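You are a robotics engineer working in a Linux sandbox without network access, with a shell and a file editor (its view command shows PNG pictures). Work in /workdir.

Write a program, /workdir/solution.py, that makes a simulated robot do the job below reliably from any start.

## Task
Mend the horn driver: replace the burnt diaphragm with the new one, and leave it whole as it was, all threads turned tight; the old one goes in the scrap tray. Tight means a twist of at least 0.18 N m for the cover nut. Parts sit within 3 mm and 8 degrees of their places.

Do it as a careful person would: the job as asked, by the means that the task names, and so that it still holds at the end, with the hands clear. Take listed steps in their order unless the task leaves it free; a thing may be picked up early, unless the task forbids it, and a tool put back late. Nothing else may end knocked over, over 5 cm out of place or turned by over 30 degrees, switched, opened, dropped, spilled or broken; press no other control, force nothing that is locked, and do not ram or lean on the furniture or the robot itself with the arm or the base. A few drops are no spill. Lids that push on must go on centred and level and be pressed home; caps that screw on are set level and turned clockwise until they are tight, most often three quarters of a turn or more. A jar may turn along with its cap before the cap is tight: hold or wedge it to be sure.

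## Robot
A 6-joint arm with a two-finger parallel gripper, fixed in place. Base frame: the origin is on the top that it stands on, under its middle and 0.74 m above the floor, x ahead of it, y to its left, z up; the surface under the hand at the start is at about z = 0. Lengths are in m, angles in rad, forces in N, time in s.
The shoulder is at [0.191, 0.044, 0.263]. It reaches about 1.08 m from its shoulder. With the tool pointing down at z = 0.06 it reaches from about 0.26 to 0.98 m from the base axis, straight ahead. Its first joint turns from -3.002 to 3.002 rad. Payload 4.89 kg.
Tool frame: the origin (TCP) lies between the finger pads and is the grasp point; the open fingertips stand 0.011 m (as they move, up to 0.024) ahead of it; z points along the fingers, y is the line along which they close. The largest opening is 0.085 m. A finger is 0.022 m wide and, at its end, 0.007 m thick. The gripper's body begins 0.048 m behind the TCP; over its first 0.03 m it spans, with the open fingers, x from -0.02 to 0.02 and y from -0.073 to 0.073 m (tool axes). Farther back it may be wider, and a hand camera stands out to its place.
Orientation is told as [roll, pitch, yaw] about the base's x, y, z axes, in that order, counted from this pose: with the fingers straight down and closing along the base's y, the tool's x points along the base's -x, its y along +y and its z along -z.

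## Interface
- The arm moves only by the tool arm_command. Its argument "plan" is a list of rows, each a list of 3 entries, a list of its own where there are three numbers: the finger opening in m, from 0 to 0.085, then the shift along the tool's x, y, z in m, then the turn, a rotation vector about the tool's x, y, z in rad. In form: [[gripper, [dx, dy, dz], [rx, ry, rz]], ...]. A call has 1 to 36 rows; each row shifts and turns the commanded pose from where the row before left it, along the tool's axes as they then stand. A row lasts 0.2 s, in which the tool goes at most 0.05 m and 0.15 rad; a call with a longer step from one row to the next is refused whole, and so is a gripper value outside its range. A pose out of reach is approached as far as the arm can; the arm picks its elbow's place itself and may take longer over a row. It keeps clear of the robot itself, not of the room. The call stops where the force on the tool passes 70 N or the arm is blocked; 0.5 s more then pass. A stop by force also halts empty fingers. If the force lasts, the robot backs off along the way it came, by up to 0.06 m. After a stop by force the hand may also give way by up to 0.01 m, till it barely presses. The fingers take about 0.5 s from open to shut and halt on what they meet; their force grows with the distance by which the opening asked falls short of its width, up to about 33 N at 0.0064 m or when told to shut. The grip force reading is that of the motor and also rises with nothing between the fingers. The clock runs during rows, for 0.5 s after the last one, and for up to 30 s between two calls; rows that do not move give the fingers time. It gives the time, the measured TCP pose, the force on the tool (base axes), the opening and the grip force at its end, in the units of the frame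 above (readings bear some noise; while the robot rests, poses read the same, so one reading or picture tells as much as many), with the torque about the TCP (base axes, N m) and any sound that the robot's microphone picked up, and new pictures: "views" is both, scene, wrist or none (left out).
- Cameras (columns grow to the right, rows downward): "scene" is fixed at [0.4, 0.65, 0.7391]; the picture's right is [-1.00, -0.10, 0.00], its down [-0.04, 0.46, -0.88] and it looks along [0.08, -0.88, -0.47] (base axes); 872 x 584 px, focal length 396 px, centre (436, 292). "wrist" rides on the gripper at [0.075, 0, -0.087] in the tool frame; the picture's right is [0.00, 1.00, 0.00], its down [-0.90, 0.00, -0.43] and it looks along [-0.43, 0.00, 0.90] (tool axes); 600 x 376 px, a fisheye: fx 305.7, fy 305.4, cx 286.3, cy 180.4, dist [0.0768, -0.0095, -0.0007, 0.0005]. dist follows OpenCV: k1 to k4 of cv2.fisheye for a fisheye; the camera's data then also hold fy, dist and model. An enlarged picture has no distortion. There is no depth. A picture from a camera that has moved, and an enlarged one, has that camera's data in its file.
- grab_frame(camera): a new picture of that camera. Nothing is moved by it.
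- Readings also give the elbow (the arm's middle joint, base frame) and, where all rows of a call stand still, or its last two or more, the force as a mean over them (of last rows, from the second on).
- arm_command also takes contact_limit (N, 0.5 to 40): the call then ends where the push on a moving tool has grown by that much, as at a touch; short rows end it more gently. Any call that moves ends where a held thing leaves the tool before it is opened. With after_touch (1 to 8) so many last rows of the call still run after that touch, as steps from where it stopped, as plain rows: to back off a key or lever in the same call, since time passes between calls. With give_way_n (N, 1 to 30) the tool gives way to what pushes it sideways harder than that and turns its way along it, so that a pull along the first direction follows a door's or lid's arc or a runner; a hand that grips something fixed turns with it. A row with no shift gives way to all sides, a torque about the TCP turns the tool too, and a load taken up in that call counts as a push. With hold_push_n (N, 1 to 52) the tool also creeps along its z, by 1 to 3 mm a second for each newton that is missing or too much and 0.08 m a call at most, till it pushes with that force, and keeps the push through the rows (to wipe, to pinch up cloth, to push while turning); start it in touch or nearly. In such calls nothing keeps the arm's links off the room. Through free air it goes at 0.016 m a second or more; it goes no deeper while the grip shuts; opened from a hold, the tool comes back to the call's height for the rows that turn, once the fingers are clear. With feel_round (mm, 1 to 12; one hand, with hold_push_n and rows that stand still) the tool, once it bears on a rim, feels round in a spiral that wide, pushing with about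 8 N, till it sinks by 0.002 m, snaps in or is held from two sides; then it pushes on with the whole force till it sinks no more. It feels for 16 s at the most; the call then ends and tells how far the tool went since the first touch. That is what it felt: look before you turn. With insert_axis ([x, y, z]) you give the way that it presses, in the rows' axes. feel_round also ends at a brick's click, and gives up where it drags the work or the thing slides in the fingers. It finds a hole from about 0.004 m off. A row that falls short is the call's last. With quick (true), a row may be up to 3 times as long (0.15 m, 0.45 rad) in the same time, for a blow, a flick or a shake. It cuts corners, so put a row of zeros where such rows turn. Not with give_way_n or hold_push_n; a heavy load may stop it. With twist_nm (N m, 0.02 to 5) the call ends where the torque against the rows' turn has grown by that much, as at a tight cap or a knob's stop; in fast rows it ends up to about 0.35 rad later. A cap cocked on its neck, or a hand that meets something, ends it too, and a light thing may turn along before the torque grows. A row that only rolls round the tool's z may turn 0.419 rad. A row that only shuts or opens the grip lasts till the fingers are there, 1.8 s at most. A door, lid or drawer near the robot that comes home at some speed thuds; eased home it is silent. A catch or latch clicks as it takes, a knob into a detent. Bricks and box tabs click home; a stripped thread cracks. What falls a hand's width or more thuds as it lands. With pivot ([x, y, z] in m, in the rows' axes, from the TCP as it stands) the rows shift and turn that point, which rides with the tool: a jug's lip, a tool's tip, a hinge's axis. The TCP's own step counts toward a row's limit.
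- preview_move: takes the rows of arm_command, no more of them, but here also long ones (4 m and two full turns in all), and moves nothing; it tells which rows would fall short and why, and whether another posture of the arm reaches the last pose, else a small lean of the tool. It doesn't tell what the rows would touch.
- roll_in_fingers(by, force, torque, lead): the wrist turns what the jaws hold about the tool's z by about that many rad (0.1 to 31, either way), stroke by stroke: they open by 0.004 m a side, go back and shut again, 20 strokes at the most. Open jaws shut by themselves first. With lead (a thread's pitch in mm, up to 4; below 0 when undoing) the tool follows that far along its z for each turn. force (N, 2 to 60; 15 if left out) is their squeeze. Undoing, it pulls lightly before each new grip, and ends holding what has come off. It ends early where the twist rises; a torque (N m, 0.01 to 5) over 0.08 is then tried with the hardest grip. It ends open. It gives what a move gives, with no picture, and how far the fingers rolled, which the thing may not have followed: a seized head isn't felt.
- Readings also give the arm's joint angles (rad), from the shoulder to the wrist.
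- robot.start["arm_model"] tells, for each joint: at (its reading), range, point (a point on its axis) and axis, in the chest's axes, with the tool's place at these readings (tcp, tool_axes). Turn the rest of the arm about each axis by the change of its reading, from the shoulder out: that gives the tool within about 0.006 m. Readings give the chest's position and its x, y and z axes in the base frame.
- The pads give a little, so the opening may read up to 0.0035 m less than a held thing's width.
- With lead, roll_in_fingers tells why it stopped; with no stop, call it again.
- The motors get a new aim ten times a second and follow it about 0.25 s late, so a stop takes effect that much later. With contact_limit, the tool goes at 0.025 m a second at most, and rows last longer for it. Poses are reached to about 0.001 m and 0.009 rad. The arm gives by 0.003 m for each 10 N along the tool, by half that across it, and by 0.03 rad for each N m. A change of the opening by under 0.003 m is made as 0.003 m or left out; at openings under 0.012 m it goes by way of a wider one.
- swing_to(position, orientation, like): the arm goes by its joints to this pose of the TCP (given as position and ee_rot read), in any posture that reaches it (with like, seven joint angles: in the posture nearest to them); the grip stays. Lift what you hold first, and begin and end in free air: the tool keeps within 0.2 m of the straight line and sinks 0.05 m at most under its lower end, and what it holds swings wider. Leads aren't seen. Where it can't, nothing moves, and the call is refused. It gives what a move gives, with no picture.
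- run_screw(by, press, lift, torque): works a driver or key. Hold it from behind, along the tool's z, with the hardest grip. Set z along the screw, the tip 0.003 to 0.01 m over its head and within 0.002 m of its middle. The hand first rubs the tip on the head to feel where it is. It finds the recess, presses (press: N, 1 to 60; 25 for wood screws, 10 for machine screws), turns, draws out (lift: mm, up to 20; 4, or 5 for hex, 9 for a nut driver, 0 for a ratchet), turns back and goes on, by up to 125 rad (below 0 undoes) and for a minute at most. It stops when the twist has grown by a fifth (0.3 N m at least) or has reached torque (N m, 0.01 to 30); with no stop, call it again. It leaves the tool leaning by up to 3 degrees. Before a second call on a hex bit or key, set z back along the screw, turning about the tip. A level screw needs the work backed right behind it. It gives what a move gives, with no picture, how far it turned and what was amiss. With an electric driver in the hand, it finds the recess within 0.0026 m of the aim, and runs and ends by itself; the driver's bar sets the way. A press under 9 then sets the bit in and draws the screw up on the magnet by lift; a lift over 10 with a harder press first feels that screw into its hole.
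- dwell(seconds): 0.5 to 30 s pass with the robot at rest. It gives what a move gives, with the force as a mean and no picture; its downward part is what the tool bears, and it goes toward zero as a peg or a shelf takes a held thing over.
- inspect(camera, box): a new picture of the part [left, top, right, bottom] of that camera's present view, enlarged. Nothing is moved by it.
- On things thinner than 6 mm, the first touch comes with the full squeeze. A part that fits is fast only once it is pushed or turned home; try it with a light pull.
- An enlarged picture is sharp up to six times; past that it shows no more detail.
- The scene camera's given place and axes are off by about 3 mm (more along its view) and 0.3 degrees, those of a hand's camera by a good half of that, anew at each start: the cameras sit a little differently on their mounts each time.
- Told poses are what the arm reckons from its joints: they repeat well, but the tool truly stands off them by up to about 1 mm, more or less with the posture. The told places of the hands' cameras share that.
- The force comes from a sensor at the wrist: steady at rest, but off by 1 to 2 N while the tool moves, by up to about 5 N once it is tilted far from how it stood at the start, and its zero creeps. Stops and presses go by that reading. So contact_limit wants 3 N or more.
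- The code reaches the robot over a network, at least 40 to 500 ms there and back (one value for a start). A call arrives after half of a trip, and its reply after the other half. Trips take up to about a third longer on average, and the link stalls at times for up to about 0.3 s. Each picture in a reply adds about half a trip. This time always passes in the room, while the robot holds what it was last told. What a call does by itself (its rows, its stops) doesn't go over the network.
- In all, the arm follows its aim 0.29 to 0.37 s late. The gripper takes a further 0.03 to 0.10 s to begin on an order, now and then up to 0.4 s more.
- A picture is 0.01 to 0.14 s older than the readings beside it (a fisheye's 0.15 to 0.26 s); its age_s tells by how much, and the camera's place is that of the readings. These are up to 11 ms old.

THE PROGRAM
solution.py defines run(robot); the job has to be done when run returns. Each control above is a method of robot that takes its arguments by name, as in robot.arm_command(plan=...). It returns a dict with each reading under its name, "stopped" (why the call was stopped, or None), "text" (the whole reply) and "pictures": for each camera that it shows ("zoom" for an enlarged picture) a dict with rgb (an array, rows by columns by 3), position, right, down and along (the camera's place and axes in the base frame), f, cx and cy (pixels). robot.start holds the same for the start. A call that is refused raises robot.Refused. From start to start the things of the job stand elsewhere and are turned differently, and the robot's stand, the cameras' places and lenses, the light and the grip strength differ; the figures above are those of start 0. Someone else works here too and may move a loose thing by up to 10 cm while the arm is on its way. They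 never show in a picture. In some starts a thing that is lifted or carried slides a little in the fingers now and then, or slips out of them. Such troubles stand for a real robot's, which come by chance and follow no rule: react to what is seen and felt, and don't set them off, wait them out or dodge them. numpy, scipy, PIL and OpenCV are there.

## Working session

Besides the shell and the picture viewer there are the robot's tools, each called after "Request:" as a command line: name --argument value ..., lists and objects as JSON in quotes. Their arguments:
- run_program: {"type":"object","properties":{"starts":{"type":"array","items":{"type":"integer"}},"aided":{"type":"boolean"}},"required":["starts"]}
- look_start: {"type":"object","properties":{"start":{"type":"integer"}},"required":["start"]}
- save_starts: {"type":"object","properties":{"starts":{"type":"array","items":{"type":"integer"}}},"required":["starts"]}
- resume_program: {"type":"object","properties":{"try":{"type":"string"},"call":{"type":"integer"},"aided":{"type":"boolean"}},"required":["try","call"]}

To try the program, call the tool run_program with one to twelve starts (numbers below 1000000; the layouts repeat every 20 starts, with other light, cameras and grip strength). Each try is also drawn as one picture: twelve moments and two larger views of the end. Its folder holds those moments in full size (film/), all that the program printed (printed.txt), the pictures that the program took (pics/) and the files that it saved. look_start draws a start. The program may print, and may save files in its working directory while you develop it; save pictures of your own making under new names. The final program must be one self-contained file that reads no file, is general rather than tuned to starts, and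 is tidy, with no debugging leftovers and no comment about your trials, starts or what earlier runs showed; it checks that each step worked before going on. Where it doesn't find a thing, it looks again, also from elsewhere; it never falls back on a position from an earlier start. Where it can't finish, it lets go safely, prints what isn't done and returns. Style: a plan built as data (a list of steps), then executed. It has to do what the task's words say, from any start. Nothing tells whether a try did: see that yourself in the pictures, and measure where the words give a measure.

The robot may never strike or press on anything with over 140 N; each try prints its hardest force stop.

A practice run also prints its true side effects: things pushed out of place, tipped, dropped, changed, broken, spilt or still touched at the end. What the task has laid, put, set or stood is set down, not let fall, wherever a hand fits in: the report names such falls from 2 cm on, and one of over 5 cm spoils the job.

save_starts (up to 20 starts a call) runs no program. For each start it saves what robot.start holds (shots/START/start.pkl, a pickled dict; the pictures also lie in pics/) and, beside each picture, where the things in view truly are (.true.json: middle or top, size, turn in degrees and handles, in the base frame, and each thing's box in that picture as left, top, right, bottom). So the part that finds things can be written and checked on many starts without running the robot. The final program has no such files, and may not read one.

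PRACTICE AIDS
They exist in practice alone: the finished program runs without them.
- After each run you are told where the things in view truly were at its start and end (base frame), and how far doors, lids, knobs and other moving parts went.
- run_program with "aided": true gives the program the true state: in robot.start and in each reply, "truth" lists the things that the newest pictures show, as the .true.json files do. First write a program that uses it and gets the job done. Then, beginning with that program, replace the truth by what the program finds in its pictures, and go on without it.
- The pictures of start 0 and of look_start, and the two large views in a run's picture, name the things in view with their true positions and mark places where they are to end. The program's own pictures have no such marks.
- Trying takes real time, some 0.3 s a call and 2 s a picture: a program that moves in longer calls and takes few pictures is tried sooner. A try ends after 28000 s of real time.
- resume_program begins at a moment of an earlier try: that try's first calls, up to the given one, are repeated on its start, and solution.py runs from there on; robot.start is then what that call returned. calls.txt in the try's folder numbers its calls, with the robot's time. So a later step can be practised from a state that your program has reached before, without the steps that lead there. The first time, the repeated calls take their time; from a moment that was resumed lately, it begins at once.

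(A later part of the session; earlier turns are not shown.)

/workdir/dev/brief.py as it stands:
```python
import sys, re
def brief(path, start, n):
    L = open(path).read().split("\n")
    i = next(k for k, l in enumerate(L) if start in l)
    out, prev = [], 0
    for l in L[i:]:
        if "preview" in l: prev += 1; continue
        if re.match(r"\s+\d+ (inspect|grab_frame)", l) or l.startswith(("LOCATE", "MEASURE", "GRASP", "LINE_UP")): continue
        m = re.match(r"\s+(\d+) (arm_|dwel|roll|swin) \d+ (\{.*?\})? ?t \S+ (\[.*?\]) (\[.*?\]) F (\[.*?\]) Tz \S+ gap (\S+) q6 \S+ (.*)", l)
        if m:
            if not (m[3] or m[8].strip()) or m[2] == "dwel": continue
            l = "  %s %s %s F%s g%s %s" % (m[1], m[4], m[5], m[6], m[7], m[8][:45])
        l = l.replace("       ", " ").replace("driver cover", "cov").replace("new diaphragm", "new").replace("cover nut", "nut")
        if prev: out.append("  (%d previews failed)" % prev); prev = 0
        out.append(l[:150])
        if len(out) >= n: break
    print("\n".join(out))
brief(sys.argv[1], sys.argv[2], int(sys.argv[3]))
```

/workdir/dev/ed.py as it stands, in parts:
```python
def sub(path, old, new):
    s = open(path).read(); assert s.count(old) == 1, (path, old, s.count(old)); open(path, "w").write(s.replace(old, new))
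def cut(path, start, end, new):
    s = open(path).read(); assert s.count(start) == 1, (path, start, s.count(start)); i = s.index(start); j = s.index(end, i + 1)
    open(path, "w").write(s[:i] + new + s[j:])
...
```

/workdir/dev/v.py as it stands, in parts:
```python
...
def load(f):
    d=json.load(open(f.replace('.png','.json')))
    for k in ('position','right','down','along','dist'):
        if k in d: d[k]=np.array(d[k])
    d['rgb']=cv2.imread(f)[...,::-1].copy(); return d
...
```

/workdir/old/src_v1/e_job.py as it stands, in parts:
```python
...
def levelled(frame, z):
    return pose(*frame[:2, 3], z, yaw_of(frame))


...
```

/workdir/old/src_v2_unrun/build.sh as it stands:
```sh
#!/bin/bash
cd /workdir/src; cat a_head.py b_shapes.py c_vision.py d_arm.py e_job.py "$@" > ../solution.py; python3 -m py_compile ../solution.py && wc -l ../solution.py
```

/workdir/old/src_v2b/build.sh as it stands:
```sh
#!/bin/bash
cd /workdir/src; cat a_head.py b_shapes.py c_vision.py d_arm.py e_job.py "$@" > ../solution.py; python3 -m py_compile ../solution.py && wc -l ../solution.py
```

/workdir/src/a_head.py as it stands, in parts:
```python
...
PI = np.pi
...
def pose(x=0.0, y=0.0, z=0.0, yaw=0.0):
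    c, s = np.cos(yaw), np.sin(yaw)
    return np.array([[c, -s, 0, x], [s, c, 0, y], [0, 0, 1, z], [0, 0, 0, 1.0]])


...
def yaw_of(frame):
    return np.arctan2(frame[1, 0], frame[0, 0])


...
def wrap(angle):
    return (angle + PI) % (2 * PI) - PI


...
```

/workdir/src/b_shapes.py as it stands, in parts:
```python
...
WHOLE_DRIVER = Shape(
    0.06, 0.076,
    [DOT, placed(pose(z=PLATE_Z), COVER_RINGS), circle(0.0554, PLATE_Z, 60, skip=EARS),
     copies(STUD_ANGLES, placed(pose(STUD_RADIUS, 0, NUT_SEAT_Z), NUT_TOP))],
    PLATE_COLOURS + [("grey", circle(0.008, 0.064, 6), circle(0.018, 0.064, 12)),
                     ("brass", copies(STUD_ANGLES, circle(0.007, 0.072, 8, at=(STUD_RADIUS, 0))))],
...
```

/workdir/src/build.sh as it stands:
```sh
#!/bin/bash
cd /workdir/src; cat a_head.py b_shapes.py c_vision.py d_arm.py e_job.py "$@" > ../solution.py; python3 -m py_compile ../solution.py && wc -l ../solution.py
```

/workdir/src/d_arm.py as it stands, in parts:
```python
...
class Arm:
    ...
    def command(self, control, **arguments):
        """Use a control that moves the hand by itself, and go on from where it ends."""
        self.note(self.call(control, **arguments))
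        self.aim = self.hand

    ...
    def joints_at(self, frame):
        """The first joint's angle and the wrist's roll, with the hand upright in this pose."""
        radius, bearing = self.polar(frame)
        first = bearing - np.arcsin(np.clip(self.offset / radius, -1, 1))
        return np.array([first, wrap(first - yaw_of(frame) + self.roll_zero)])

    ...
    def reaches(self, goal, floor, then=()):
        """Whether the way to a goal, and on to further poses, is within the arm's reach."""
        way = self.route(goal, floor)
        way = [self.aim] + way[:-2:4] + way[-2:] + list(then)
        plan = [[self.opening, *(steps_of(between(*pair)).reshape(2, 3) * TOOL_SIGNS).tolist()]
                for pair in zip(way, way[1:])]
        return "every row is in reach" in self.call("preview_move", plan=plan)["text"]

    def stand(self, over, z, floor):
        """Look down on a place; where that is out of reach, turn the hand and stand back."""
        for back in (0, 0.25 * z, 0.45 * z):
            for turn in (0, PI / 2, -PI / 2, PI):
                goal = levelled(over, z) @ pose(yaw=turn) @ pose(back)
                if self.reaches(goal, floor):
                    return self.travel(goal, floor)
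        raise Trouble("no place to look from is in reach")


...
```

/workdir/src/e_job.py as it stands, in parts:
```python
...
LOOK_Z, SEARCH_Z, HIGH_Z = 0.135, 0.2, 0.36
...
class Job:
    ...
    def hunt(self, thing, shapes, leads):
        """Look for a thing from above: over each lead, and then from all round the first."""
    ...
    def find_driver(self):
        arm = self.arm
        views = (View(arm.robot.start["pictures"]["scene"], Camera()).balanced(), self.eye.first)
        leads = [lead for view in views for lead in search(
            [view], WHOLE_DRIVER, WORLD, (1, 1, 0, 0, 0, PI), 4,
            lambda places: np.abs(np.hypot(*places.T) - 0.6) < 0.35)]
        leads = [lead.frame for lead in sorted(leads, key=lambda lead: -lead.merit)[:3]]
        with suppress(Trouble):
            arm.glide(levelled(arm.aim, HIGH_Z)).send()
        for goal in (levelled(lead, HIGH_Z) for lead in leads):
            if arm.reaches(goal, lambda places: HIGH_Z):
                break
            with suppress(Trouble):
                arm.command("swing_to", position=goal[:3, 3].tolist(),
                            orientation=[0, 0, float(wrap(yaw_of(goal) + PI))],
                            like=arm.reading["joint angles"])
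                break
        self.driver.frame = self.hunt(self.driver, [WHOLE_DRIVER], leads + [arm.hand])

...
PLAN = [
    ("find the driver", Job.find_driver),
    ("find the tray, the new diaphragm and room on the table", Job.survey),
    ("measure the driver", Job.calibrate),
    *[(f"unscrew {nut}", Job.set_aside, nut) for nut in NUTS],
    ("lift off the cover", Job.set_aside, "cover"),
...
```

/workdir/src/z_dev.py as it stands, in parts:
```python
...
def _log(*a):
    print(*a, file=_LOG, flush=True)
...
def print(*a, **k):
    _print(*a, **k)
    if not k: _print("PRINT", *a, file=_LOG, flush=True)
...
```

View /workdir/runs/028_start57101/film.png

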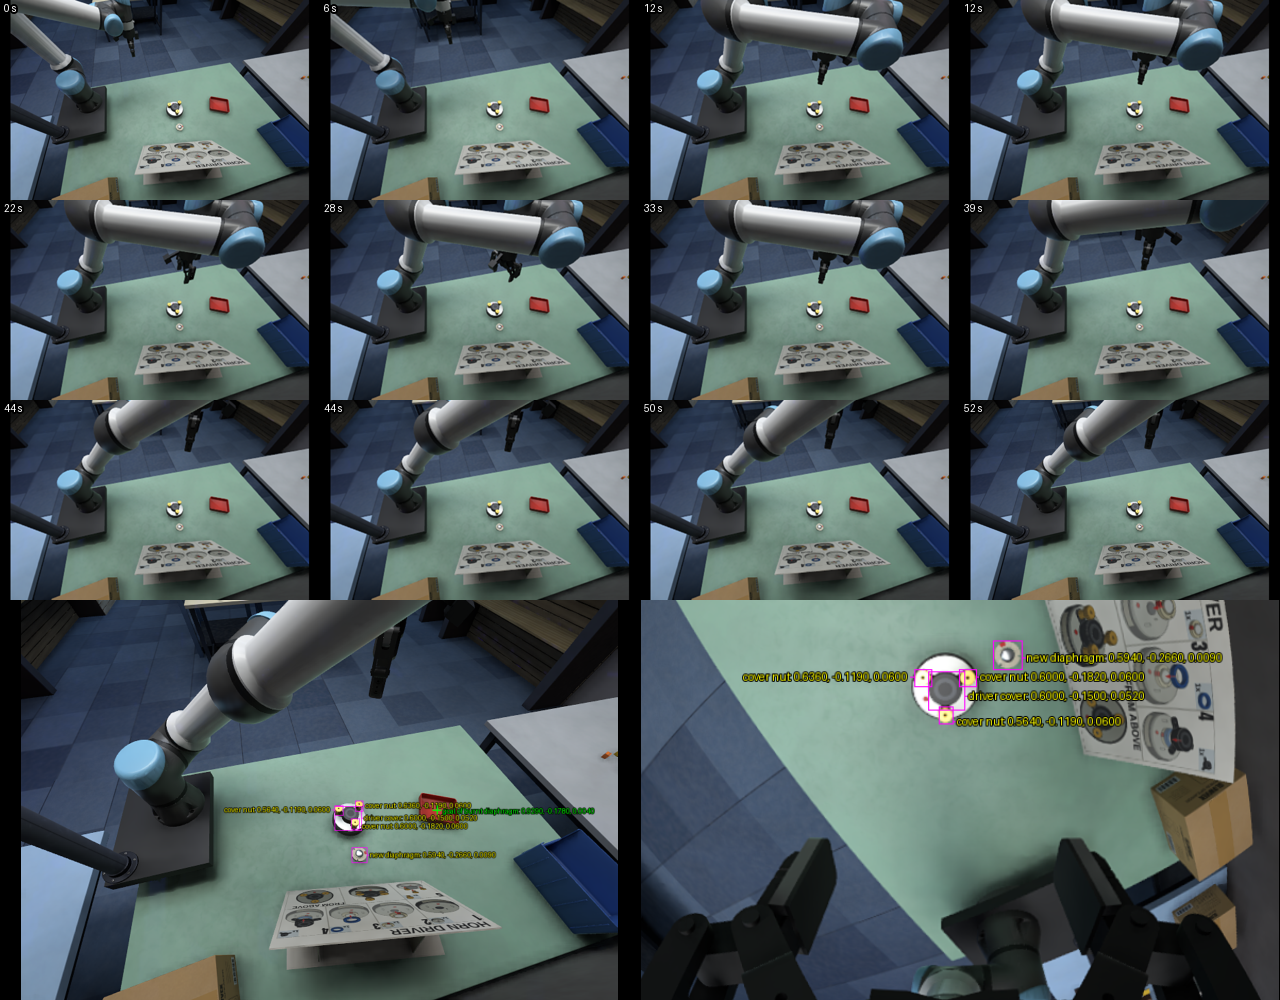

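```bash
cd /workdir; cp solution.py old/solution_run028.py; head -32 runs/028_start57101/calls.txt | tr '\n' ';'; echo; ls runs/028_start57101/pics; cat runs/028_start57101/pics/000_wrist.json | head -c 700; echo; cat runs/028_start57101/pics/000_scene.json | head -c 600; cat src/z_dev.py
```

```text
1 6.0 s arm_command;2 6.1 s preview_move;3 10.8 s swing_to;4 10.9 s preview_move;5 12.4 s arm_command;6 12.5 s grab_frame;7 15.2 s inspect;8 16.0 s preview_move;9 16.1 s preview_move;10 21.6 s arm_command;11 21.6 s grab_frame;12 22.7 s inspect;13 25.0 s inspect;14 25.6 s preview_move;15 28.3 s arm_command;16 28.4 s grab_frame;17 28.5 s preview_move;18 33.4 s arm_command;19 33.5 s grab_frame;20 33.7 s preview_move;21 33.7 s preview_move;22 33.8 s preview_move;23 33.9 s preview_move;24 34.0 s preview_move;25 34.0 s preview_move;26 34.1 s preview_move;27 34.2 s preview_move;28 34.3 s preview_move;29 34.3 s preview_move;30 34.4 s preview_move;31 34.5 s preview_move;32 36.4 s arm_command;
000_scene.json
000_scene.png
000_wrist.json
000_wrist.png
008_wrist.json
008_wrist.png
009_zoom.json
009_zoom.png
014_wrist.json
014_wrist.png
015_zoom.json
015_zoom.png
016_zoom.json
016_zoom.png
020_wrist.json
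020_wrist.png
024_wrist.json
024_wrist.png
{"position": [0.3199, 0.2348, 0.3585], "right": [0.0017, 1.0, -0.001], "down": [0.9023, -0.0011, 0.4311], "along": [0.4311, -0.0017, -0.9023], "f": 305.7, "cx": 286.3, "cy": 180.4, "fy": 305.4, "dist": [0.0768, -0.0095, -0.0007, 0.0005], "model": "fisheye", "age_s": 0.192}
{"position": [0.4, -0.5, 0.7392], "right": [0.9701, -0.2429, 0.0], "down": [-0.2027, -0.8097, -0.5507], "along": [0.1337, 0.5342, -0.8347], "f": 337.7, "cx": 436.0, "cy": 292.0, "age_s": 0.042}

# ======== development logging (not part of the final program)
import traceback, time as _time
_LOG = open("log.txt", "w")
def _log(*a):
    print(*a, file=_LOG, flush=True)
def _f(fr):
    return "(%.4f %.4f %.4f yaw %.1f tilt %.1f)" % (*fr[:3, 3], np.degrees(yaw_of(fr)), np.degrees(tilt_of(fr)))
_STD = ('time_s','position','ee_rot','contact_force','ft_torque','finger_gap','finger_force','joint angles','elbow','chest','joints allow','mean force')
class _Spy:
    def __init__(s, robot):
        s.r, s.start, s.Refused, s.n, s.truth, s.seen = robot, robot.start, robot.Refused, 0, [], {}
    def __getattr__(s, name):
        def call(**k):
            try:
                r = getattr(s.r, name)(**k)
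            except s.Refused as e:
                _log("   REFUSED", name, e, k); raise
            s.n += 1
            if name in ("inspect", "grab_frame"):
                s.truth = r.get("truth", [])
                _log("  ", s.n, name)
                for t in s.truth:
                    if t["name"] in ("new diaphragm", "scrap tray", "driver magnet", "driver leaflet"):
                        c = np.array(t["centre"]); old = s.seen.get(t["name"]); s.seen[t["name"]] = c
                        if old is not None and np.linalg.norm(c - old) > 0.004: _log("   TRUTH MOVED", t["name"], old, c)
            elif name == "preview_move":
                if "every" not in r["text"]: _log("  ", s.n, "preview", r["text"][:120])
            else:
                ex = " | ".join(l for l in r["text"].split("\n") if not l.startswith(_STD))
                _log("  ", s.n, name[:4], len(k.get("plan", [])), {a: b for a, b in k.items() if a not in ("plan", "views", "like")} or "", "t", r["time_s"], r["position"], r["ee_rot"], "F", r.get("mean force", r["contact_force"]), "Tz", r["ft_torque"][2], "gap", r["finger_gap"], "q6", r["joint angles"][6], ex[:200])
            return r
        return call
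_NAMES = {id(sh): n for n, shs in (("cover nut", NUT), ("driver cover", COVER), ("clamp ring", RING), ("burnt diaphragm", BURNT_DIAPHRAGM), ("new diaphragm", NEW_DIAPHRAGM), ("driver magnet", (DRIVER, WHOLE_DRIVER)), ("scrap tray", (TRAY,))) for sh in shs}
def _wrap_vision(name):
    inner = globals()[name]
    def outer(views, shape, *a, **k):
        _DEPTH[0] += 1
        try: r = inner(views, shape, *a, **k)
        finally: _DEPTH[0] -= 1
        b = (r[0] if r else None) if isinstance(r, list) else r
        if b is not None and not _DEPTH[0]:
            nm = _NAMES.get(id(shape), "?"); ts = [t for t in _SPY[0].truth if t["name"] == nm]
            t = min(ts, key=lambda t: np.linalg.norm(np.array(t["centre"][:2]) - b.frame[:2, 3])) if ts else None
            _log("      ", name, nm, _f(b.frame @ shape.rest), "e%.2f b%.2f a%.2f" % (b.edges, b.body, b.around), "TRUE %s foot %s yaw %s tilt %s" % (t["centre"][:2], t["foot_top_z"][0], t["yaw"] - 90, t["tilt"]) if t else "")
        return r
    globals()[name] = outer
_DEPTH, _SPY = [0], [None]
_wrap_vision("search"); _wrap_vision("track")
def _wrap_method(name):
    inner = getattr(Job, name)
    def outer(self, *a, **k):
        _log(name.upper(), *[getattr(x, "name", x if isinstance(x, (str, float)) else "") for x in a])
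        r = inner(self, *a, **k)
        if name == "lower": _log("   rest height %.4f" % r)
        if name in ("measure", "rummage"): _log("   ->", r, _f(a[0].frame))
        if name in ("free_spot", "grasp"): _log("   ->", _f(r))
        if name == "line_up": _log("   in hand", _f(self.in_hand))
        return r
    setattr(Job, name, outer)
for _n in "hunt locate measure grasp pick line_up lower release free_spot unscrew screw_down feel_home let_go visit rummage".split(): _wrap_method(_n)
_attempt = attempt
def attempt(job, title, *a):
    _log("=====", title, job.arm.reading["time_s"])
    r = _attempt(job, title, *a)
    if title.startswith("measure"): _log("mount", (job.eye.camera.mount * 1000).round(2), _f(job.driver.frame))
    if title.startswith("find the tray") and job.map is not None:
        cv2.imwrite("map.png", cv2.resize(np.hstack([job.map.bare * 255., job.map.room * 1000, job.map.open * 1000]).clip(0, 255).astype(np.uint8), None, fx=2, fy=2, interpolation=0))
    return r
_print = print
def print(*a, **k):
    _print(*a, **k)
    if not k: _print("PRINT", *a, file=_LOG, flush=True)
_run = run
def run(robot):
    _SPY[0] = _Spy(robot)
    DEV_HOOK(_SPY[0])
    try: _run(_SPY[0])
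    except Exception:
        _log(traceback.format_exc()); _print(traceback.format_exc()[-700:])
def DEV_HOOK(spy): pass
```

```bash
cd /workdir && grep -l swing_to runs/*/calls.txt | tr '\n' ' '; cat > src/h_first.py <<'EOF'
PLAN[:] = PLAN[:3] + PLAN[-1:]
ATTEMPTS = 1
def DEV_HOOK(spy):
    _log("start", spy.start["position"], spy.start["ee_rot"], spy.start["joint angles"], spy.start["arm_model"])
    r = spy.r
    class W:
        start, Refused = r.start, r.Refused
        def __getattr__(s, n):
            def call(**k):
                out = getattr(r, n)(**k)
                if n == "preview_move": _log("      PREVIEW", len(k["plan"]), out["text"][:600])
                elif "joint angles" in out: _log("      JOINTS", out["joint angles"], k if n == "swing_to" else "")
                return out
            return call
    spy.r = W()
EOF
src/build.sh z_dev.py h_first.py
```

```text
runs/011_start17/calls.txt runs/011_start19/calls.txt runs/011_start3/calls.txt runs/012_start3/calls.txt runs/013_start3/calls.txt runs/014_start3/calls.txt runs/014_start4/calls.txt runs/017_start26/calls.txt runs/024_start111/calls.txt runs/024_start118/calls.txt runs/028_start215/calls.txt runs/028_start57101/calls.txt 1538 ../solution.py
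```

Request:
run_program --starts '[57101,201]' --aided true

```text
start 57101: the program ran to its end; ended at 36 s after 33 calls; force stops 0; side effects: none; picture: runs/029_start57101/film.png
truly, at the start (base frame, m): new diaphragm middle [0.594, -0.266, 0.009], turned 87.0 degrees; driver cover middle [0.6, -0.15, 0.052], turned -180.0 degrees; cover nut middle [0.6, -0.182, 0.06], turned -180.0 degrees; cover nut middle [0.636, -0.119, 0.06], turned -180.0 degrees; cover nut middle [0.564, -0.119, 0.06], turned -180.0 degrees; scrap top [0.929, -0.178, 0.004], turned 153.0 degrees
truly, at the end (base frame, m): new diaphragm middle [0.594, -0.266, 0.009], turned 87.0 degrees; driver cover middle [0.6, -0.15, 0.052], turned -180.0 degrees; cover nut middle [0.6, -0.182, 0.06], turned -180.0 degrees; cover nut middle [0.636, -0.119, 0.06], turned -180.0 degrees; cover nut middle [0.564, -0.119, 0.06], turned -180.0 degrees; scrap top [0.929, -0.178, 0.004], turned 153.0 degrees; driver magnet middle [0.6, -0.14, 0.028], turned 180.0 degrees; driver leaflet middle [0.534, -0.452, 0.133], turned 170.0 degrees
measure the driver: no place to look from is in reach
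Not done: measure the driver.

start 201: the program ran to its end; ended at 59 s after 29 calls; force stops 0; side effects: none; picture: runs/029_start201/film.png
truly, at the start (base frame, m): new diaphragm middle [0.594, -0.266, 0.009], turned 87.0 degrees; driver cover middle [0.6, -0.15, 0.052], turned -180.0 degrees; cover nut middle [0.6, -0.182, 0.06], turned -180.0 degrees; cover nut middle [0.636, -0.119, 0.06], turned -180.0 degrees; cover nut middle [0.564, -0.119, 0.06], turned -180.0 degrees; scrap top [0.929, -0.178, 0.004], turned 153.0 degrees; driver magnet middle [0.6, -0.14, 0.028], turned 180.0 degrees; driver leaflet middle [0.534, -0.452, 0.133], turned 170.0 degrees
truly, at the end (base frame, m): new diaphragm middle [0.594, -0.266, 0.009], turned 87.0 degrees; driver cover middle [0.6, -0.15, 0.052], turned -180.0 degrees; cover nut middle [0.6, -0.182, 0.06], turned -180.0 degrees; cover nut middle [0.636, -0.119, 0.06], turned -180.0 degrees; cover nut middle [0.564, -0.119, 0.06], turned -180.0 degrees; scrap top [0.929, -0.178, 0.004], turned 153.0 degrees; driver magnet middle [0.6, -0.14, 0.028], turned 180.0 degrees; driver leaflet middle [0.534, -0.452, 0.133], turned 170.0 degrees; scrap tray middle [0.929, -0.178, 0.015], turned 153.0 degrees
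The driver is mended and the burnt diaphragm is in the scrap tray.
```

```bash
cd /workdir && cut -c1-420 runs/029_start57101/log.txt | head -48; echo ======; cut -c1-330 runs/029_start201/log.txt | head -14; grep -c "" runs/011_start3/log.txt; for r in 011_start17 011_start19 011_start3 014_start4 017_start26 024_start111 024_start118; do echo "-- $r"; grep -m3 -E "arm_ |swin|preview" runs/$r/log.txt | cut -c1-330; done
```

```text
start [0.3953, 0.2347, 0.2711] [0.0, 0.0, -0.002] [0.278, -0.157, 0.0, 2.176, 2.019, 1.571, 0.278] {'at': [0.27698, -0.15708, 0.0, 2.17573, 2.01847, 1.5708, 0.27821], 'range': [[-2.96706, 2.96706], [-1.65806, 1.95477], [0.0, 0.0], [0.03491, 2.86234], [-1.15192, 4.76475], [-2.96706, 2.96706], [-3.05433, 3.05433]], 'point': [[0.06, 0.0, 0.0], [0.0223, 0.1327, 0.0], [0.0223, 0.1327, 0.0], [-0.0059, -0.0115, 0.4198], [0.
===== find the driver 0.0
       search driver magnet (0.5968 -0.1452 0.0000 yaw -30.0 tilt 0.0) e0.63 b0.79 a1.00 
       search driver magnet (0.6001 -0.1437 0.0000 yaw 90.0 tilt 0.0) e0.58 b0.94 a0.79 
      JOINTS [0.278, -0.234, 0.0, 1.997, 1.763, 1.571, 0.278] 
   1 arm_ 3  t 5.5 [0.395, 0.2347, 0.3597] [0.0, 0.0, -0.002] F [-0.5, 0.4, -0.7] Tz -0.01 gap 0.0852 q6 0.278 
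      PREVIEW 8 would fall short: row 7, 8 (row 7: joint 6 at its end (1 is at the shoulder); short by 0.009 m and 0.052 rad; another posture of the arm reaches the last pose)
   2 preview would fall short: row 7, 8 (row 7: joint 6 at its end (1 is at the shoulder); short by 0.009 m and 0.052 rad; another po
      JOINTS [-0.51, 0.627, 0.0, 0.962, 4.725, -1.567, 0.017] {'position': [0.5967916202817986, -0.14524066798686422, 0.36], 'orientation': [0, 0, 2.6182510730634876], 'like': [0.278, -0.234, 0.0, 1.997, 1.763, 1.571, 0.278]}
   3 swin 0 {'position': [0.5967916202817986, -0.14524066798686422, 0.36], 'orientation': [0, 0, 2.6182510730634876]} t 10.4 [0.597, -0.146, 0.3594] [-0.003, -0.005, 2.615] F [-0.6, 0.5, -0.1] Tz 0.0 gap 0.0852 q6 0.017 
HUNT driver  
      PREVIEW 1 every row is in reach
      JOINTS [-0.504, 0.618, 0.0, 0.969, 4.735, -1.574, 0.014] 
   5 arm_ 4  t 11.9 [0.597, -0.1444, 0.3605] [0.004, 0.007, 2.625] F [-0.36, 0.67, 0.04] Tz 0.0 gap 0.0852 q6 0.014 
   6 grab_frame
       search driver magnet (0.6010 -0.1407 0.0000 yaw 90.0 tilt 0.0) e0.77 b0.89 a1.00 TRUE [0.6, -0.14] foot 0.0 yaw 90.0 tilt 0
   7 inspect
       search driver magnet (0.6007 -0.1409 0.0000 yaw 89.9 tilt 0.0) e0.93 b1.00 a1.00 TRUE [0.6, -0.14] foot 0.0 yaw 90.0 tilt 0
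===== find the tray, the new diaphragm and room on the table 11.9
      PREVIEW 11 would fall short: row 8, 9, 10, 11 (row 8: joint 4, 6 at its end (1 is at the shoulder); short by 0.002 m and 0.524 rad; another posture of the arm reaches the last pose)
   8 preview would fall short: row 8, 9, 10, 11 (row 8: joint 4, 6 at its end (1 is at the shoulder); short by 0.002 m and 0.524 rad;
      PREVIEW 8 every row is in reach
      JOINTS [-0.494, 0.628, 0.0, 0.955, 4.726, -1.576, 2.644] 
   10 arm_ 26  t 21.1 [0.6003, -0.1402, 0.3603] [-0.007, 0.0, 0.003] F [-0.08, 0.78, 0.02] Tz 0.0 gap 0.0852 q6 2.644 
   11 grab_frame
       search scrap tray (0.9278 -0.1796 0.0000 yaw 153.2 tilt 0.0) e0.93 b1.00 a1.00 
   12 inspect
       search scrap tray (0.9304 -0.1791 0.0000 yaw 153.0 tilt 0.0) e0.95 b1.00 a1.00 
       search new diaphragm (0.5934 -0.2673 0.0000 yaw -2.8 tilt 0.0) e0.68 b0.98 a1.00 TRUE [0.594, -0.266] foot 0.0 yaw -3.0 tilt 0
   13 inspect
       search new diaphragm (0.5935 -0.2671 0.0000 yaw -2.9 tilt 0.0) e0.94 b0.95 a1.00 TRUE [0.594, -0.266] foot 0.0 yaw -3.0 tilt 0
      PREVIEW 4 every row is in reach
      JOINTS [-0.497, 0.628, 0.0, 0.955, 4.725, -1.571, 2.122] 
   15 arm_ 9  t 27.1 [0.6003, -0.1402, 0.3602] [0.0, -0.002, 0.522] F [-0.61, 0.31, -0.15] Tz 0.01 gap 0.0852 q6 2.122 
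   16 grab_frame
      PREVIEW 7 every row is in reach
      JOINTS [-0.496, 0.628, 0.0, 0.955, 4.726, -1.571, 0.028] 
   18 arm_ 21  t 32.2 [0.6005, -0.1403, 0.3601] [0.0, 0.002, 2.618] F [-0.05, 0.55, -0.17] Tz 0.0 gap 0.0852 q6 0.028 
   19 grab_frame
===== measure the driver 32.2
      PREVIEW 5 would fall short: row 5 (row 5: joint 4 at its end (1 is at the shoulder); short by 0.18 m and 0.017 rad; another posture of the arm reaches the last pose)
   20 preview would fall short: row 5 (row 5: joint 4 at its end (1 is at the shoulder); short by 0.18 m and 0.017 rad; another postur
      PREVIEW 14 would fall short: row 8, 9, 10, 11, 12, 13, 14 (row 8: joint 4, 6 at its end (1 is at the shoulder); short by 0.002 m and 0.541 rad; another posture of the arm reaches the last pose)
   21 preview would fall short: row 8, 9, 10, 11, 12, 13, 14 (row 8: joint 4, 6 at its end (1 is at the shoulder); short by 0.002 m an
      PREVIEW 8 would fall short: row 8 (row 8: joint 4 at its end (1 is at the shoulder); short by 0.18 m and 0.017 rad; another posture of the arm reaches the last pose)
   22 preview would fall short: row 8 (row 8: joint 4 at its end (1 is at the shoulder); short by 0.18 m and 0.017 rad; another postur
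      PREVIEW 11 would fall short: row 8, 9, 10, 11 (row 8: joint 4, 6 at its end (1 is at the shoulder); short by 0.002 m and 0.506 rad; another posture of the arm reaches the last pose)
   23 preview would fall short: row 8, 9, 10, 11 (row 8: joint 4, 6 at its end (1 is at the shoulder); short by 0.002 m and 0.506 rad;
======
start [0.4157, -0.1231, 0.2596] [0.0, 0.0, -0.001] [-0.696, -0.236, 0.0, 2.267, 2.032, 1.571, -0.695] {'at': [-0.69691, -0.23579, 0.0, 2.26788, 2.03174, 1.57062, -0.69482], 'range': [[-2.96706, 2.96706], [-1.65806, 1.95477], [0.0, 0.0], [0.03491, 2.86234], [-1.15192, 4.76475], [-2.96706, 2.96706], [-3.05433, 3.05433]], 'point': 
===== find the driver 0.0
       search driver magnet (0.6005 -0.1413 0.0000 yaw -150.2 tilt 0.0) e0.65 b0.69 a0.93 
       search driver magnet (0.5982 -0.1401 0.0000 yaw 89.9 tilt 0.0) e0.79 b0.90 a0.96 
      JOINTS [-0.696, -0.326, 0.0, 2.059, 1.735, 1.571, -0.695] 
   1 arm_ 3  t 5.4 [0.4152, -0.1225, 0.3602] [0.0, 0.0, -0.001] F [-0.3, 0.2, 0.6] Tz -0.04 gap 0.0853 q6 -0.695 
      PREVIEW 6 every row is in reach
HUNT driver  
      PREVIEW 6 every row is in reach
      JOINTS [-0.496, 0.134, 0.0, 1.648, 1.78, 1.574, 1.077] 
   4 arm_ 16  t 10.3 [0.5983, -0.14, 0.3601] [-0.004, -0.001, -1.572] F [0.38, 0.31, 0.51] Tz -0.02 gap 0.0853 q6 1.077 
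   5 grab_frame
       search driver magnet (0.5983 -0.1391 0.0000 yaw 90.1 tilt 0.0) e0.83 b0.94 a1.00 TRUE [0.6, -0.14] foot 0.0 yaw 90.0 tilt 0
   6 inspect
-- 011_start17
-- 011_start19
-- 011_start3
-- 014_start4
   2 arm_ 15  t 9.5 [0.2435, -0.6036, 0.3594] [0.0, -0.002, -0.005] F [0.03, -0.23, 0.16] Tz 0.01 gap 0.085 q6 -1.485 
   6 arm_ 3  t 15.2 [0.2413, -0.6008, 0.3601] [0.0, -0.002, 0.003] F [0.07, 0.11, -0.06] Tz 0.01 gap 0.085 q6 -1.497 
   11 arm_ 27  t 26.6 [0.2418, -0.6007, 0.3597] [0.0, -0.002, -3.135] F [-0.2, 0.12, 0.06] Tz -0.01 gap 0.085 q6 1.644 
-- 017_start26
   1 arm_ 3  t 6.0 [-0.1875, -0.7525, 0.3166] [0.0, 0.0, 0.0] F [0.5, -0.1, -0.4] Tz 0.0 gap 0.0851 q6 -2.058 out of reach, approached as far as the arm can: row 2 (row 2: the arm would meet the robot's body; short by 0.015 m and 0.0 rad)
   3 preview would fall short: row 1, 2, 3, 4, 5, 6, 7, 8, 9 (row 1: the arm would meet the robot's body; short by 0.044 m and 0.0 ra
   4 swin 0 {'position': [0.24354603598863547, -0.5011486249869674, 0.36], 'orientation': [0, 0, -0.005524438374497009]} t 10.4 [0.2437, -0.5001, 0.3602] [-0.002, 0.0, -0.009] F [-0.4, 0.0, -0.2] Tz 0.01 gap 0.0851 q6 -1.464 
-- 024_start111
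   1 arm_ 3  t 5.6 [-0.3628, -0.6857, 0.4303] [0.0, 0.0, 0.0] F [0.6, 0.0, 0.9] Tz 0.01 gap 0.0853 q6 -2.29 out of reach, approached as far as the arm can: row 1 (row 1: the arm would meet the robot's body; short by 0.017 m and 0.0 rad)
   3 preview would fall short: row 2, 3, 4, 5, 6, 7, 8, 9 (row 2: the arm would meet the robot's body; short by 0.085 m and 0.0 rad; 
   4 swin 0 {'position': [0.13463851241653169, -0.5488165529067995, 0.36], 'orientation': [0, 0, -0.0037531170671165626]} t 9.2 [0.1344, -0.5488, 0.36] [-0.004, 0.0, -0.007] F [0.4, -0.2, 0.3] Tz 0.01 gap 0.0853 q6 -1.672 
-- 024_start118
   1 arm_ 4  t 5.7 [-0.2106, -0.747, 0.2493] [-0.002, 0.002, 0.0] F [-0.2, -0.9, 0.0] Tz -0.01 gap 0.0852 q6 -2.087 out of reach, approached as far as the arm can: row 1 (row 1: the arm would meet the robot's body; short by 0.013 m and 0.0 rad)
   3 preview would fall short: row 1, 2, 3, 4, 5, 6, 7, 8, 9 (row 1: the arm would meet the robot's body; short by 0.111 m and 0.0 ra
   4 swin 0 {'position': [0.19133520827463582, -0.4985286066450601, 0.36], 'orientation': [0, 0, 0.0065177689167916775]} t 9.9 [0.1903, -0.4994, 0.3602] [0.002, 0.0, 0.005] F [-0.2, -0.6, -0.1] Tz 0.0 gap 0.0852 q6 -1.583 grep: runs/011_start3/log.txt: No such file or directory
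grep: runs/011_start17/log.txt: No such file or directory
grep: runs/011_start19/log.txt: No such file or directory
grep: runs/011_start3/log.txt: No such file or directory
```

```bash
cd /workdir && cat dev/ed.py && python3 - <<'EOF'
import pickle,glob,numpy as np
for f in sorted(glob.glob('shots/*/start.pkl'), key=lambda s:int(s.split('/')[1])):
    s=pickle.load(open(f,'rb')); print(f.split('/')[1], s['position'], s['joint angles'])
EOF
```

```text
def sub(path, old, new):
    s = open(path).read(); assert s.count(old) == 1, (path, old, s.count(old)); open(path, "w").write(s.replace(old, new))
def cut(path, start, end, new):
    s = open(path).read(); assert s.count(start) == 1, (path, start, s.count(start)); i = s.index(start); j = s.index(end, i + 1)
    open(path, "w").write(s[:i] + new + s[j:])
A, B, C, D, J = ("/workdir/src/" + n for n in ("a_head.py", "b_shapes.py", "c_vision.py", "d_arm.py", "e_job.py"))
0 [0.31, -0.3247, 0.2676] [-1.248, -0.152, 0.0, 2.182, 2.03, 1.573, -1.25]
1 [0.3652, -0.2537, 0.2743] [-1.037, -0.194, 0.0, 2.196, 2.0, 1.573, -1.037]
2 [0.4827, -0.3095, 0.3076] [-0.89, 0.093, 0.0, 1.834, 1.927, 1.571, -0.89]
3 [-0.3006, -0.7156, 0.4391] [-2.204, 0.874, 0.0, 0.314, 1.189, 1.571, -2.208]
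4 [0.3592, -0.34, 0.3434] [-1.154, -0.108, 0.0, 1.937, 1.826, 1.566, -1.155]
5 [0.4341, -0.0474, 0.3106] [-0.489, -0.291, 0.0, 2.168, 1.88, 1.571, -0.489]
6 [0.1935, -0.5189, 0.2808] [-1.571, 0.145, 0.0, 1.848, 1.993, 1.571, -1.573]
7 [0.3116, -0.4236, 0.2719] [-1.311, 0.052, 0.0, 1.976, 2.03, 1.571, -1.307]
8 [0.3313, -0.5346, 0.3074] [-1.326, 0.267, 0.0, 1.625, 1.892, 1.571, -1.326]
9 [0.4924, -0.2596, 0.2512] [-0.81, 0.105, 0.0, 1.977, 2.082, 1.573, -0.808]
10 [0.3438, -0.4499, 0.3573] [-1.262, 0.077, 0.0, 1.719, 1.796, 1.571, -1.262]
11 [0.2158, -0.5402, 0.3245] [-1.531, 0.169, 0.0, 1.7, 1.869, 1.571, -1.531]
12 [0.2221, -0.487, 0.2525] [-1.513, 0.124, 0.0, 1.953, 2.077, 1.571, -1.513]
13 [0.4829, -0.2361, 0.3489] [-0.791, -0.033, 0.0, 1.854, 1.82, 1.571, -0.789]
14 [0.4218, -0.1164, 0.3581] [-0.672, -0.312, 0.0, 2.056, 1.744, 1.571, -0.672]
15 [-0.3039, -0.7139, 0.4401] [-2.21, 0.876, 0.0, 0.309, 1.185, 1.571, -2.21]
16 [-0.0268, 0.527, 0.3443] [1.482, 0.091, 0.0, 1.738, 1.827, 1.571, 1.482]
17 [-0.077, -0.772, 0.3273] [-1.918, 0.721, 0.0, 0.883, 1.604, 1.571, -1.918]
18 [-0.2451, -0.7361, 0.4402] [-2.133, 0.846, 0.0, 0.365, 1.211, 1.571, -2.133]
19 [-0.1504, -0.7613, 0.2652] [-2.011, 0.756, 0.0, 0.981, 1.738, 1.571, -2.011]
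```

```bash
cd /workdir && python3 - <<'EOF'
import sys; sys.path.insert(0,'dev')
from ed import *
sub(D, '''    def stand(self, over, z, floor):''', '''    def swing(self, goal):
        """Go to a pose by the joints; where that flips the wrist, come back. True if it stays."""
        joints = self.reading["joint angles"]
        for frame in (goal, self.hand):
            self.command("swing_to", position=frame[:3, 3].tolist(), like=joints,
                         orientation=[0, 0, float(wrap(yaw_of(frame) + PI))])
            if self.reading["joint angles"][5] * joints[5] > 0:
                return frame is goal
        return False

    def stand(self, over, z, floor):''')
cut(J, '''        for goal in (levelled(lead, HIGH_Z) for lead in leads):''', '''        self.driver.frame = self.hunt(self.driver, [WHOLE_DRIVER], leads + [arm.hand])''',
'''        for lead in leads:
            turn = arm.joints_at(lead)[1] - np.clip(arm.roll, -2, 2)
            goal = levelled(lead, HIGH_Z) @ pose(yaw=turn)
            with suppress(Trouble):
                if arm.reaches(goal, lambda places: HIGH_Z) or arm.swing(goal):
                    break
''')
EOF
sed -n '/def find_driver/,/def survey/p' src/e_job.py
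cat > src/h_two.py <<'EOF'
PLAN[:] = PLAN[:5] + PLAN[-1:]
EOF
src/build.sh z_dev.py h_two.py
```

```text
    def find_driver(self):
        arm = self.arm
        views = (View(arm.robot.start["pictures"]["scene"], Camera()).balanced(), self.eye.first)
        leads = [lead for view in views for lead in search(
            [view], WHOLE_DRIVER, WORLD, (1, 1, 0, 0, 0, PI), 4,
            lambda places: np.abs(np.hypot(*places.T) - 0.6) < 0.35)]
        leads = [lead.frame for lead in sorted(leads, key=lambda lead: -lead.merit)[:3]]
        with suppress(Trouble):
            arm.glide(levelled(arm.aim, HIGH_Z)).send()
        for lead in leads:
            turn = arm.joints_at(lead)[1] - np.clip(arm.roll, -2, 2)
            goal = levelled(lead, HIGH_Z) @ pose(yaw=turn)
            with suppress(Trouble):
                if arm.reaches(goal, lambda places: HIGH_Z) or arm.swing(goal):
                    break
        self.driver.frame = self.hunt(self.driver, [WHOLE_DRIVER], leads + [arm.hand])

    def survey(self):
1532 ../solution.py
```

Request:
run_program --starts '[57101,212]' --aided true

```text
start 57101: the program ran to its end; ended at 232 s after 83 calls; force stops 0; side effects: none; picture: runs/030_start57101/film.png
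truly, at the start (base frame, m): new diaphragm middle [0.594, -0.266, 0.009], turned 87.0 degrees; driver cover middle [0.6, -0.15, 0.052], turned -180.0 degrees; cover nut middle [0.6, -0.182, 0.06], turned -180.0 degrees; cover nut middle [0.636, -0.119, 0.06], turned -180.0 degrees; cover nut middle [0.564, -0.119, 0.06], turned -180.0 degrees; scrap top [0.929, -0.178, 0.004], turned 153.0 degrees
truly, at the end (base frame, m): new diaphragm middle [0.594, -0.266, 0.009], turned 87.0 degrees; driver cover middle [0.599, -0.15, 0.052], turned 180.0 degrees; cover nut middle [0.73, -0.109, 0.016], turned 46.0 degrees; cover nut middle [0.636, -0.119, 0.06], turned 180.0 degrees; cover nut middle [0.47, -0.11, 0.016], turned 13.0 degrees; scrap top [0.929, -0.178, 0.004], turned 153.0 degrees; driver magnet middle [0.599, -0.14, 0.028], turned 180.0 degrees; driver leaflet middle [0.534, -0.452, 0.133], turned 170.0 degrees
The driver is mended and the burnt diaphragm is in the scrap tray.

start 212: the program ran to its end; ended at 236 s after 84 calls; force stops 0; side effects: none; picture: runs/030_start212/film.png
truly, at the start (base frame, m): new diaphragm middle [0.283, -0.644, 0.009], turned 121.0 degrees; driver cover middle [0.248, -0.53, 0.052], turned 135.0 degrees; cover nut middle [0.225, -0.553, 0.06], turned 135.0 degrees; cover nut middle [0.295, -0.534, 0.06], turned 135.0 degrees; cover nut middle [0.244, -0.483, 0.06], turned 135.0 degrees; scrap top [0.485, -0.754, 0.004], turned 135.0 degrees; driver magnet middle [0.255, -0.523, 0.028], turned 135.0 degrees; driver leaflet middle [-0.041, -0.673, 0.133], turned 149.0 degrees
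truly, at the end (base frame, m): new diaphragm middle [0.283, -0.644, 0.009], turned 121.0 degrees; driver cover middle [0.247, -0.53, 0.052], turned 135.0 degrees; cover nut middle [0.37, -0.59, 0.016], turned 2.0 degrees; cover nut middle [0.295, -0.534, 0.06], turned 135.0 degrees; cover nut middle [0.349, -0.43, 0.016], turned 4.0 degrees; scrap top [0.485, -0.754, 0.004], turned 135.0 degrees; driver magnet middle [0.254, -0.523, 0.028], turned 135.0 degrees; scrap tray middle [0.485, -0.754, 0.015], turned 135.0 degrees
The driver is mended and the burnt diaphragm is in the scrap tray.
```

```bash
cd /workdir && sed -n 55,112p runs/028_start212/calls.txt | awk '{printf "%s:%s:%s  ", $1,$2,substr($4,1,4)}'; echo; ls runs/028_start212/pics | grep png | head -24 | tr '\n' ' '; echo; python3 dev/brief.py runs/030_start212/log.txt "===== unscrew nut 2" 40 | cut -c1-220
```

```text
55:140.7:prev  56:148.7:arm_  57:149.6:arm_  58:149.7:insp  59:150.2:insp  60:150.8:prev  61:153.7:arm_  62:155.5:arm_  63:157.1:arm_  64:163.7:arm_  65:172.0:arm_  66:180.4:arm_  67:188.8:arm_  68:197.2:arm_  69:205.6:arm_  70:206.9:arm_  71:208.5:arm_  72:209.8:arm_  73:210.8:arm_  74:213.0:arm_  75:213.1:prev  76:221.3:arm_  77:221.3:insp  78:222.0:insp  79:222.7:prev  80:225.6:arm_  81:227.4:arm_  82:229.2:arm_  83:235.7:arm_  84:237.1:arm_  85:238.9:arm_  86:241.1:arm_  87:241.4:prev  88:245.0:arm_  89:245.1:insp  90:247.8:arm_  91:250.2:arm_  92:250.3:prev  93:252.1:arm_  94:252.2:insp  95:252.7:prev  96:260.7:arm_  97:261.7:arm_  98:261.7:insp  99:262.3:insp  100:263.0:prev  101:265.9:arm_  102:267.1:arm_  103:268.9:arm_  104:270.4:arm_  105:276.8:arm_  106:285.2:arm_  107:294.0:arm_  108:302.4:arm_  109:311.2:arm_  110:320.0:arm_  111:328.5:arm_  112:329.9:arm_  
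000_scene.png 000_wrist.png 007_wrist.png 008_zoom.png 012_wrist.png 013_zoom.png 014_zoom.png 018_wrist.png 023_wrist.png 028_zoom.png 032_zoom.png 035_zoom.png 039_zoom.png 040_zoom.png 066_zoom.png 072_zoom.png 077_zoom.png 078_zoom.png 101_zoom.png 102_zoom.png 114_zoom.png 120_zoom.png 124_zoom.png 125_zoom.png 
===== unscrew nut 2 142.2
VISIT driver
 track driver magnet (0.2541 -0.5237 0.0000 yaw 44.4 tilt 0.0) e0.80 b0.90 a0.84 TRUE [0.254, -0.523] foot 0.0 yaw 45.0 tilt 0
 track nut (0.2439 -0.4830 0.0455 yaw 44.4 tilt 0.2) e0.92 b1.00 a1.00 TRUE [0.244, -0.483] foot 0.045 yaw 45.0 tilt 0
   -> True (0.2437 -0.4830 0.0451 yaw 44.4 tilt 0.0)
PICK nut 2
   -> (0.2437 -0.4830 0.0906 yaw 44.4 tilt 0.0)
  64 [0.244, -0.4832, 0.0911] [0.003, 0.0, -2.363] F[-0.1, 0.3, 0.6] g0.0355 
UNSCREW nut 2
  75 [0.2438, -0.483, 0.122] [0.0, 0.002, 1.505] F[0.0, 0.3, -0.9] g0.0257 
FREE_SPOT nut 2
   -> (0.3500 -0.4300 0.0000 yaw -93.8 tilt 0.0)
LOWER   0.012
 track nut (0.3491 -0.4304 0.0120 yaw -93.8 tilt 0.4) e0.93 b1.00 a1.00 TRUE [0.349, -0.43] foot 0.011 yaw -86.0 tilt 0
   in hand (0.0003 -0.0004 -0.0454 yaw 0.0 tilt 0.3)
  79 [0.3495, -0.4303, 0.0462] [0.0, 0.002, 1.505] F[0.0, 0.0, 0.8] g0.0257 stopped in row 8: the force on the tool chang
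   rest height 0.0008
RELEASE
   -> (0.3491 -0.4304 0.0463 yaw -93.8 tilt 0.4)
 track nut (0.3494 -0.4308 0.0005 yaw -93.8 tilt 0.2) e0.98 b1.00 a1.00 TRUE [0.349, -0.43] foot 0.0 yaw -86.0 tilt 0
   -> True (0.3495 -0.4305 0.0000 yaw -93.8 tilt 0.0)
===== take the hand away 233.2
PRINT The driver is mended and the burnt diaphragm is in the scrap tray.
```

```bash
cd /workdir && src/build.sh z_dev.py && python3 -c "
import random; random.seed(5)
for b in range(4): print([random.randrange(50,49999)*20+(b*12+i)%20 for i in range(12)])"
```

```text
1531 ../solution.py
[817440, 335801, 973262, 470923, 905984, 970785, 855626, 695727, 39008, 611309, 327430, 851631]
[68972, 206593, 149394, 488315, 615816, 324197, 500078, 713719, 134640, 753261, 327802, 18183]
[959364, 285065, 535966, 367327, 239648, 511449, 210190, 999671, 95292, 182893, 810934, 810315]
[584056, 167077, 174338, 3339, 7960, 275521, 283422, 218383, 219204, 380185, 412106, 261687]
```

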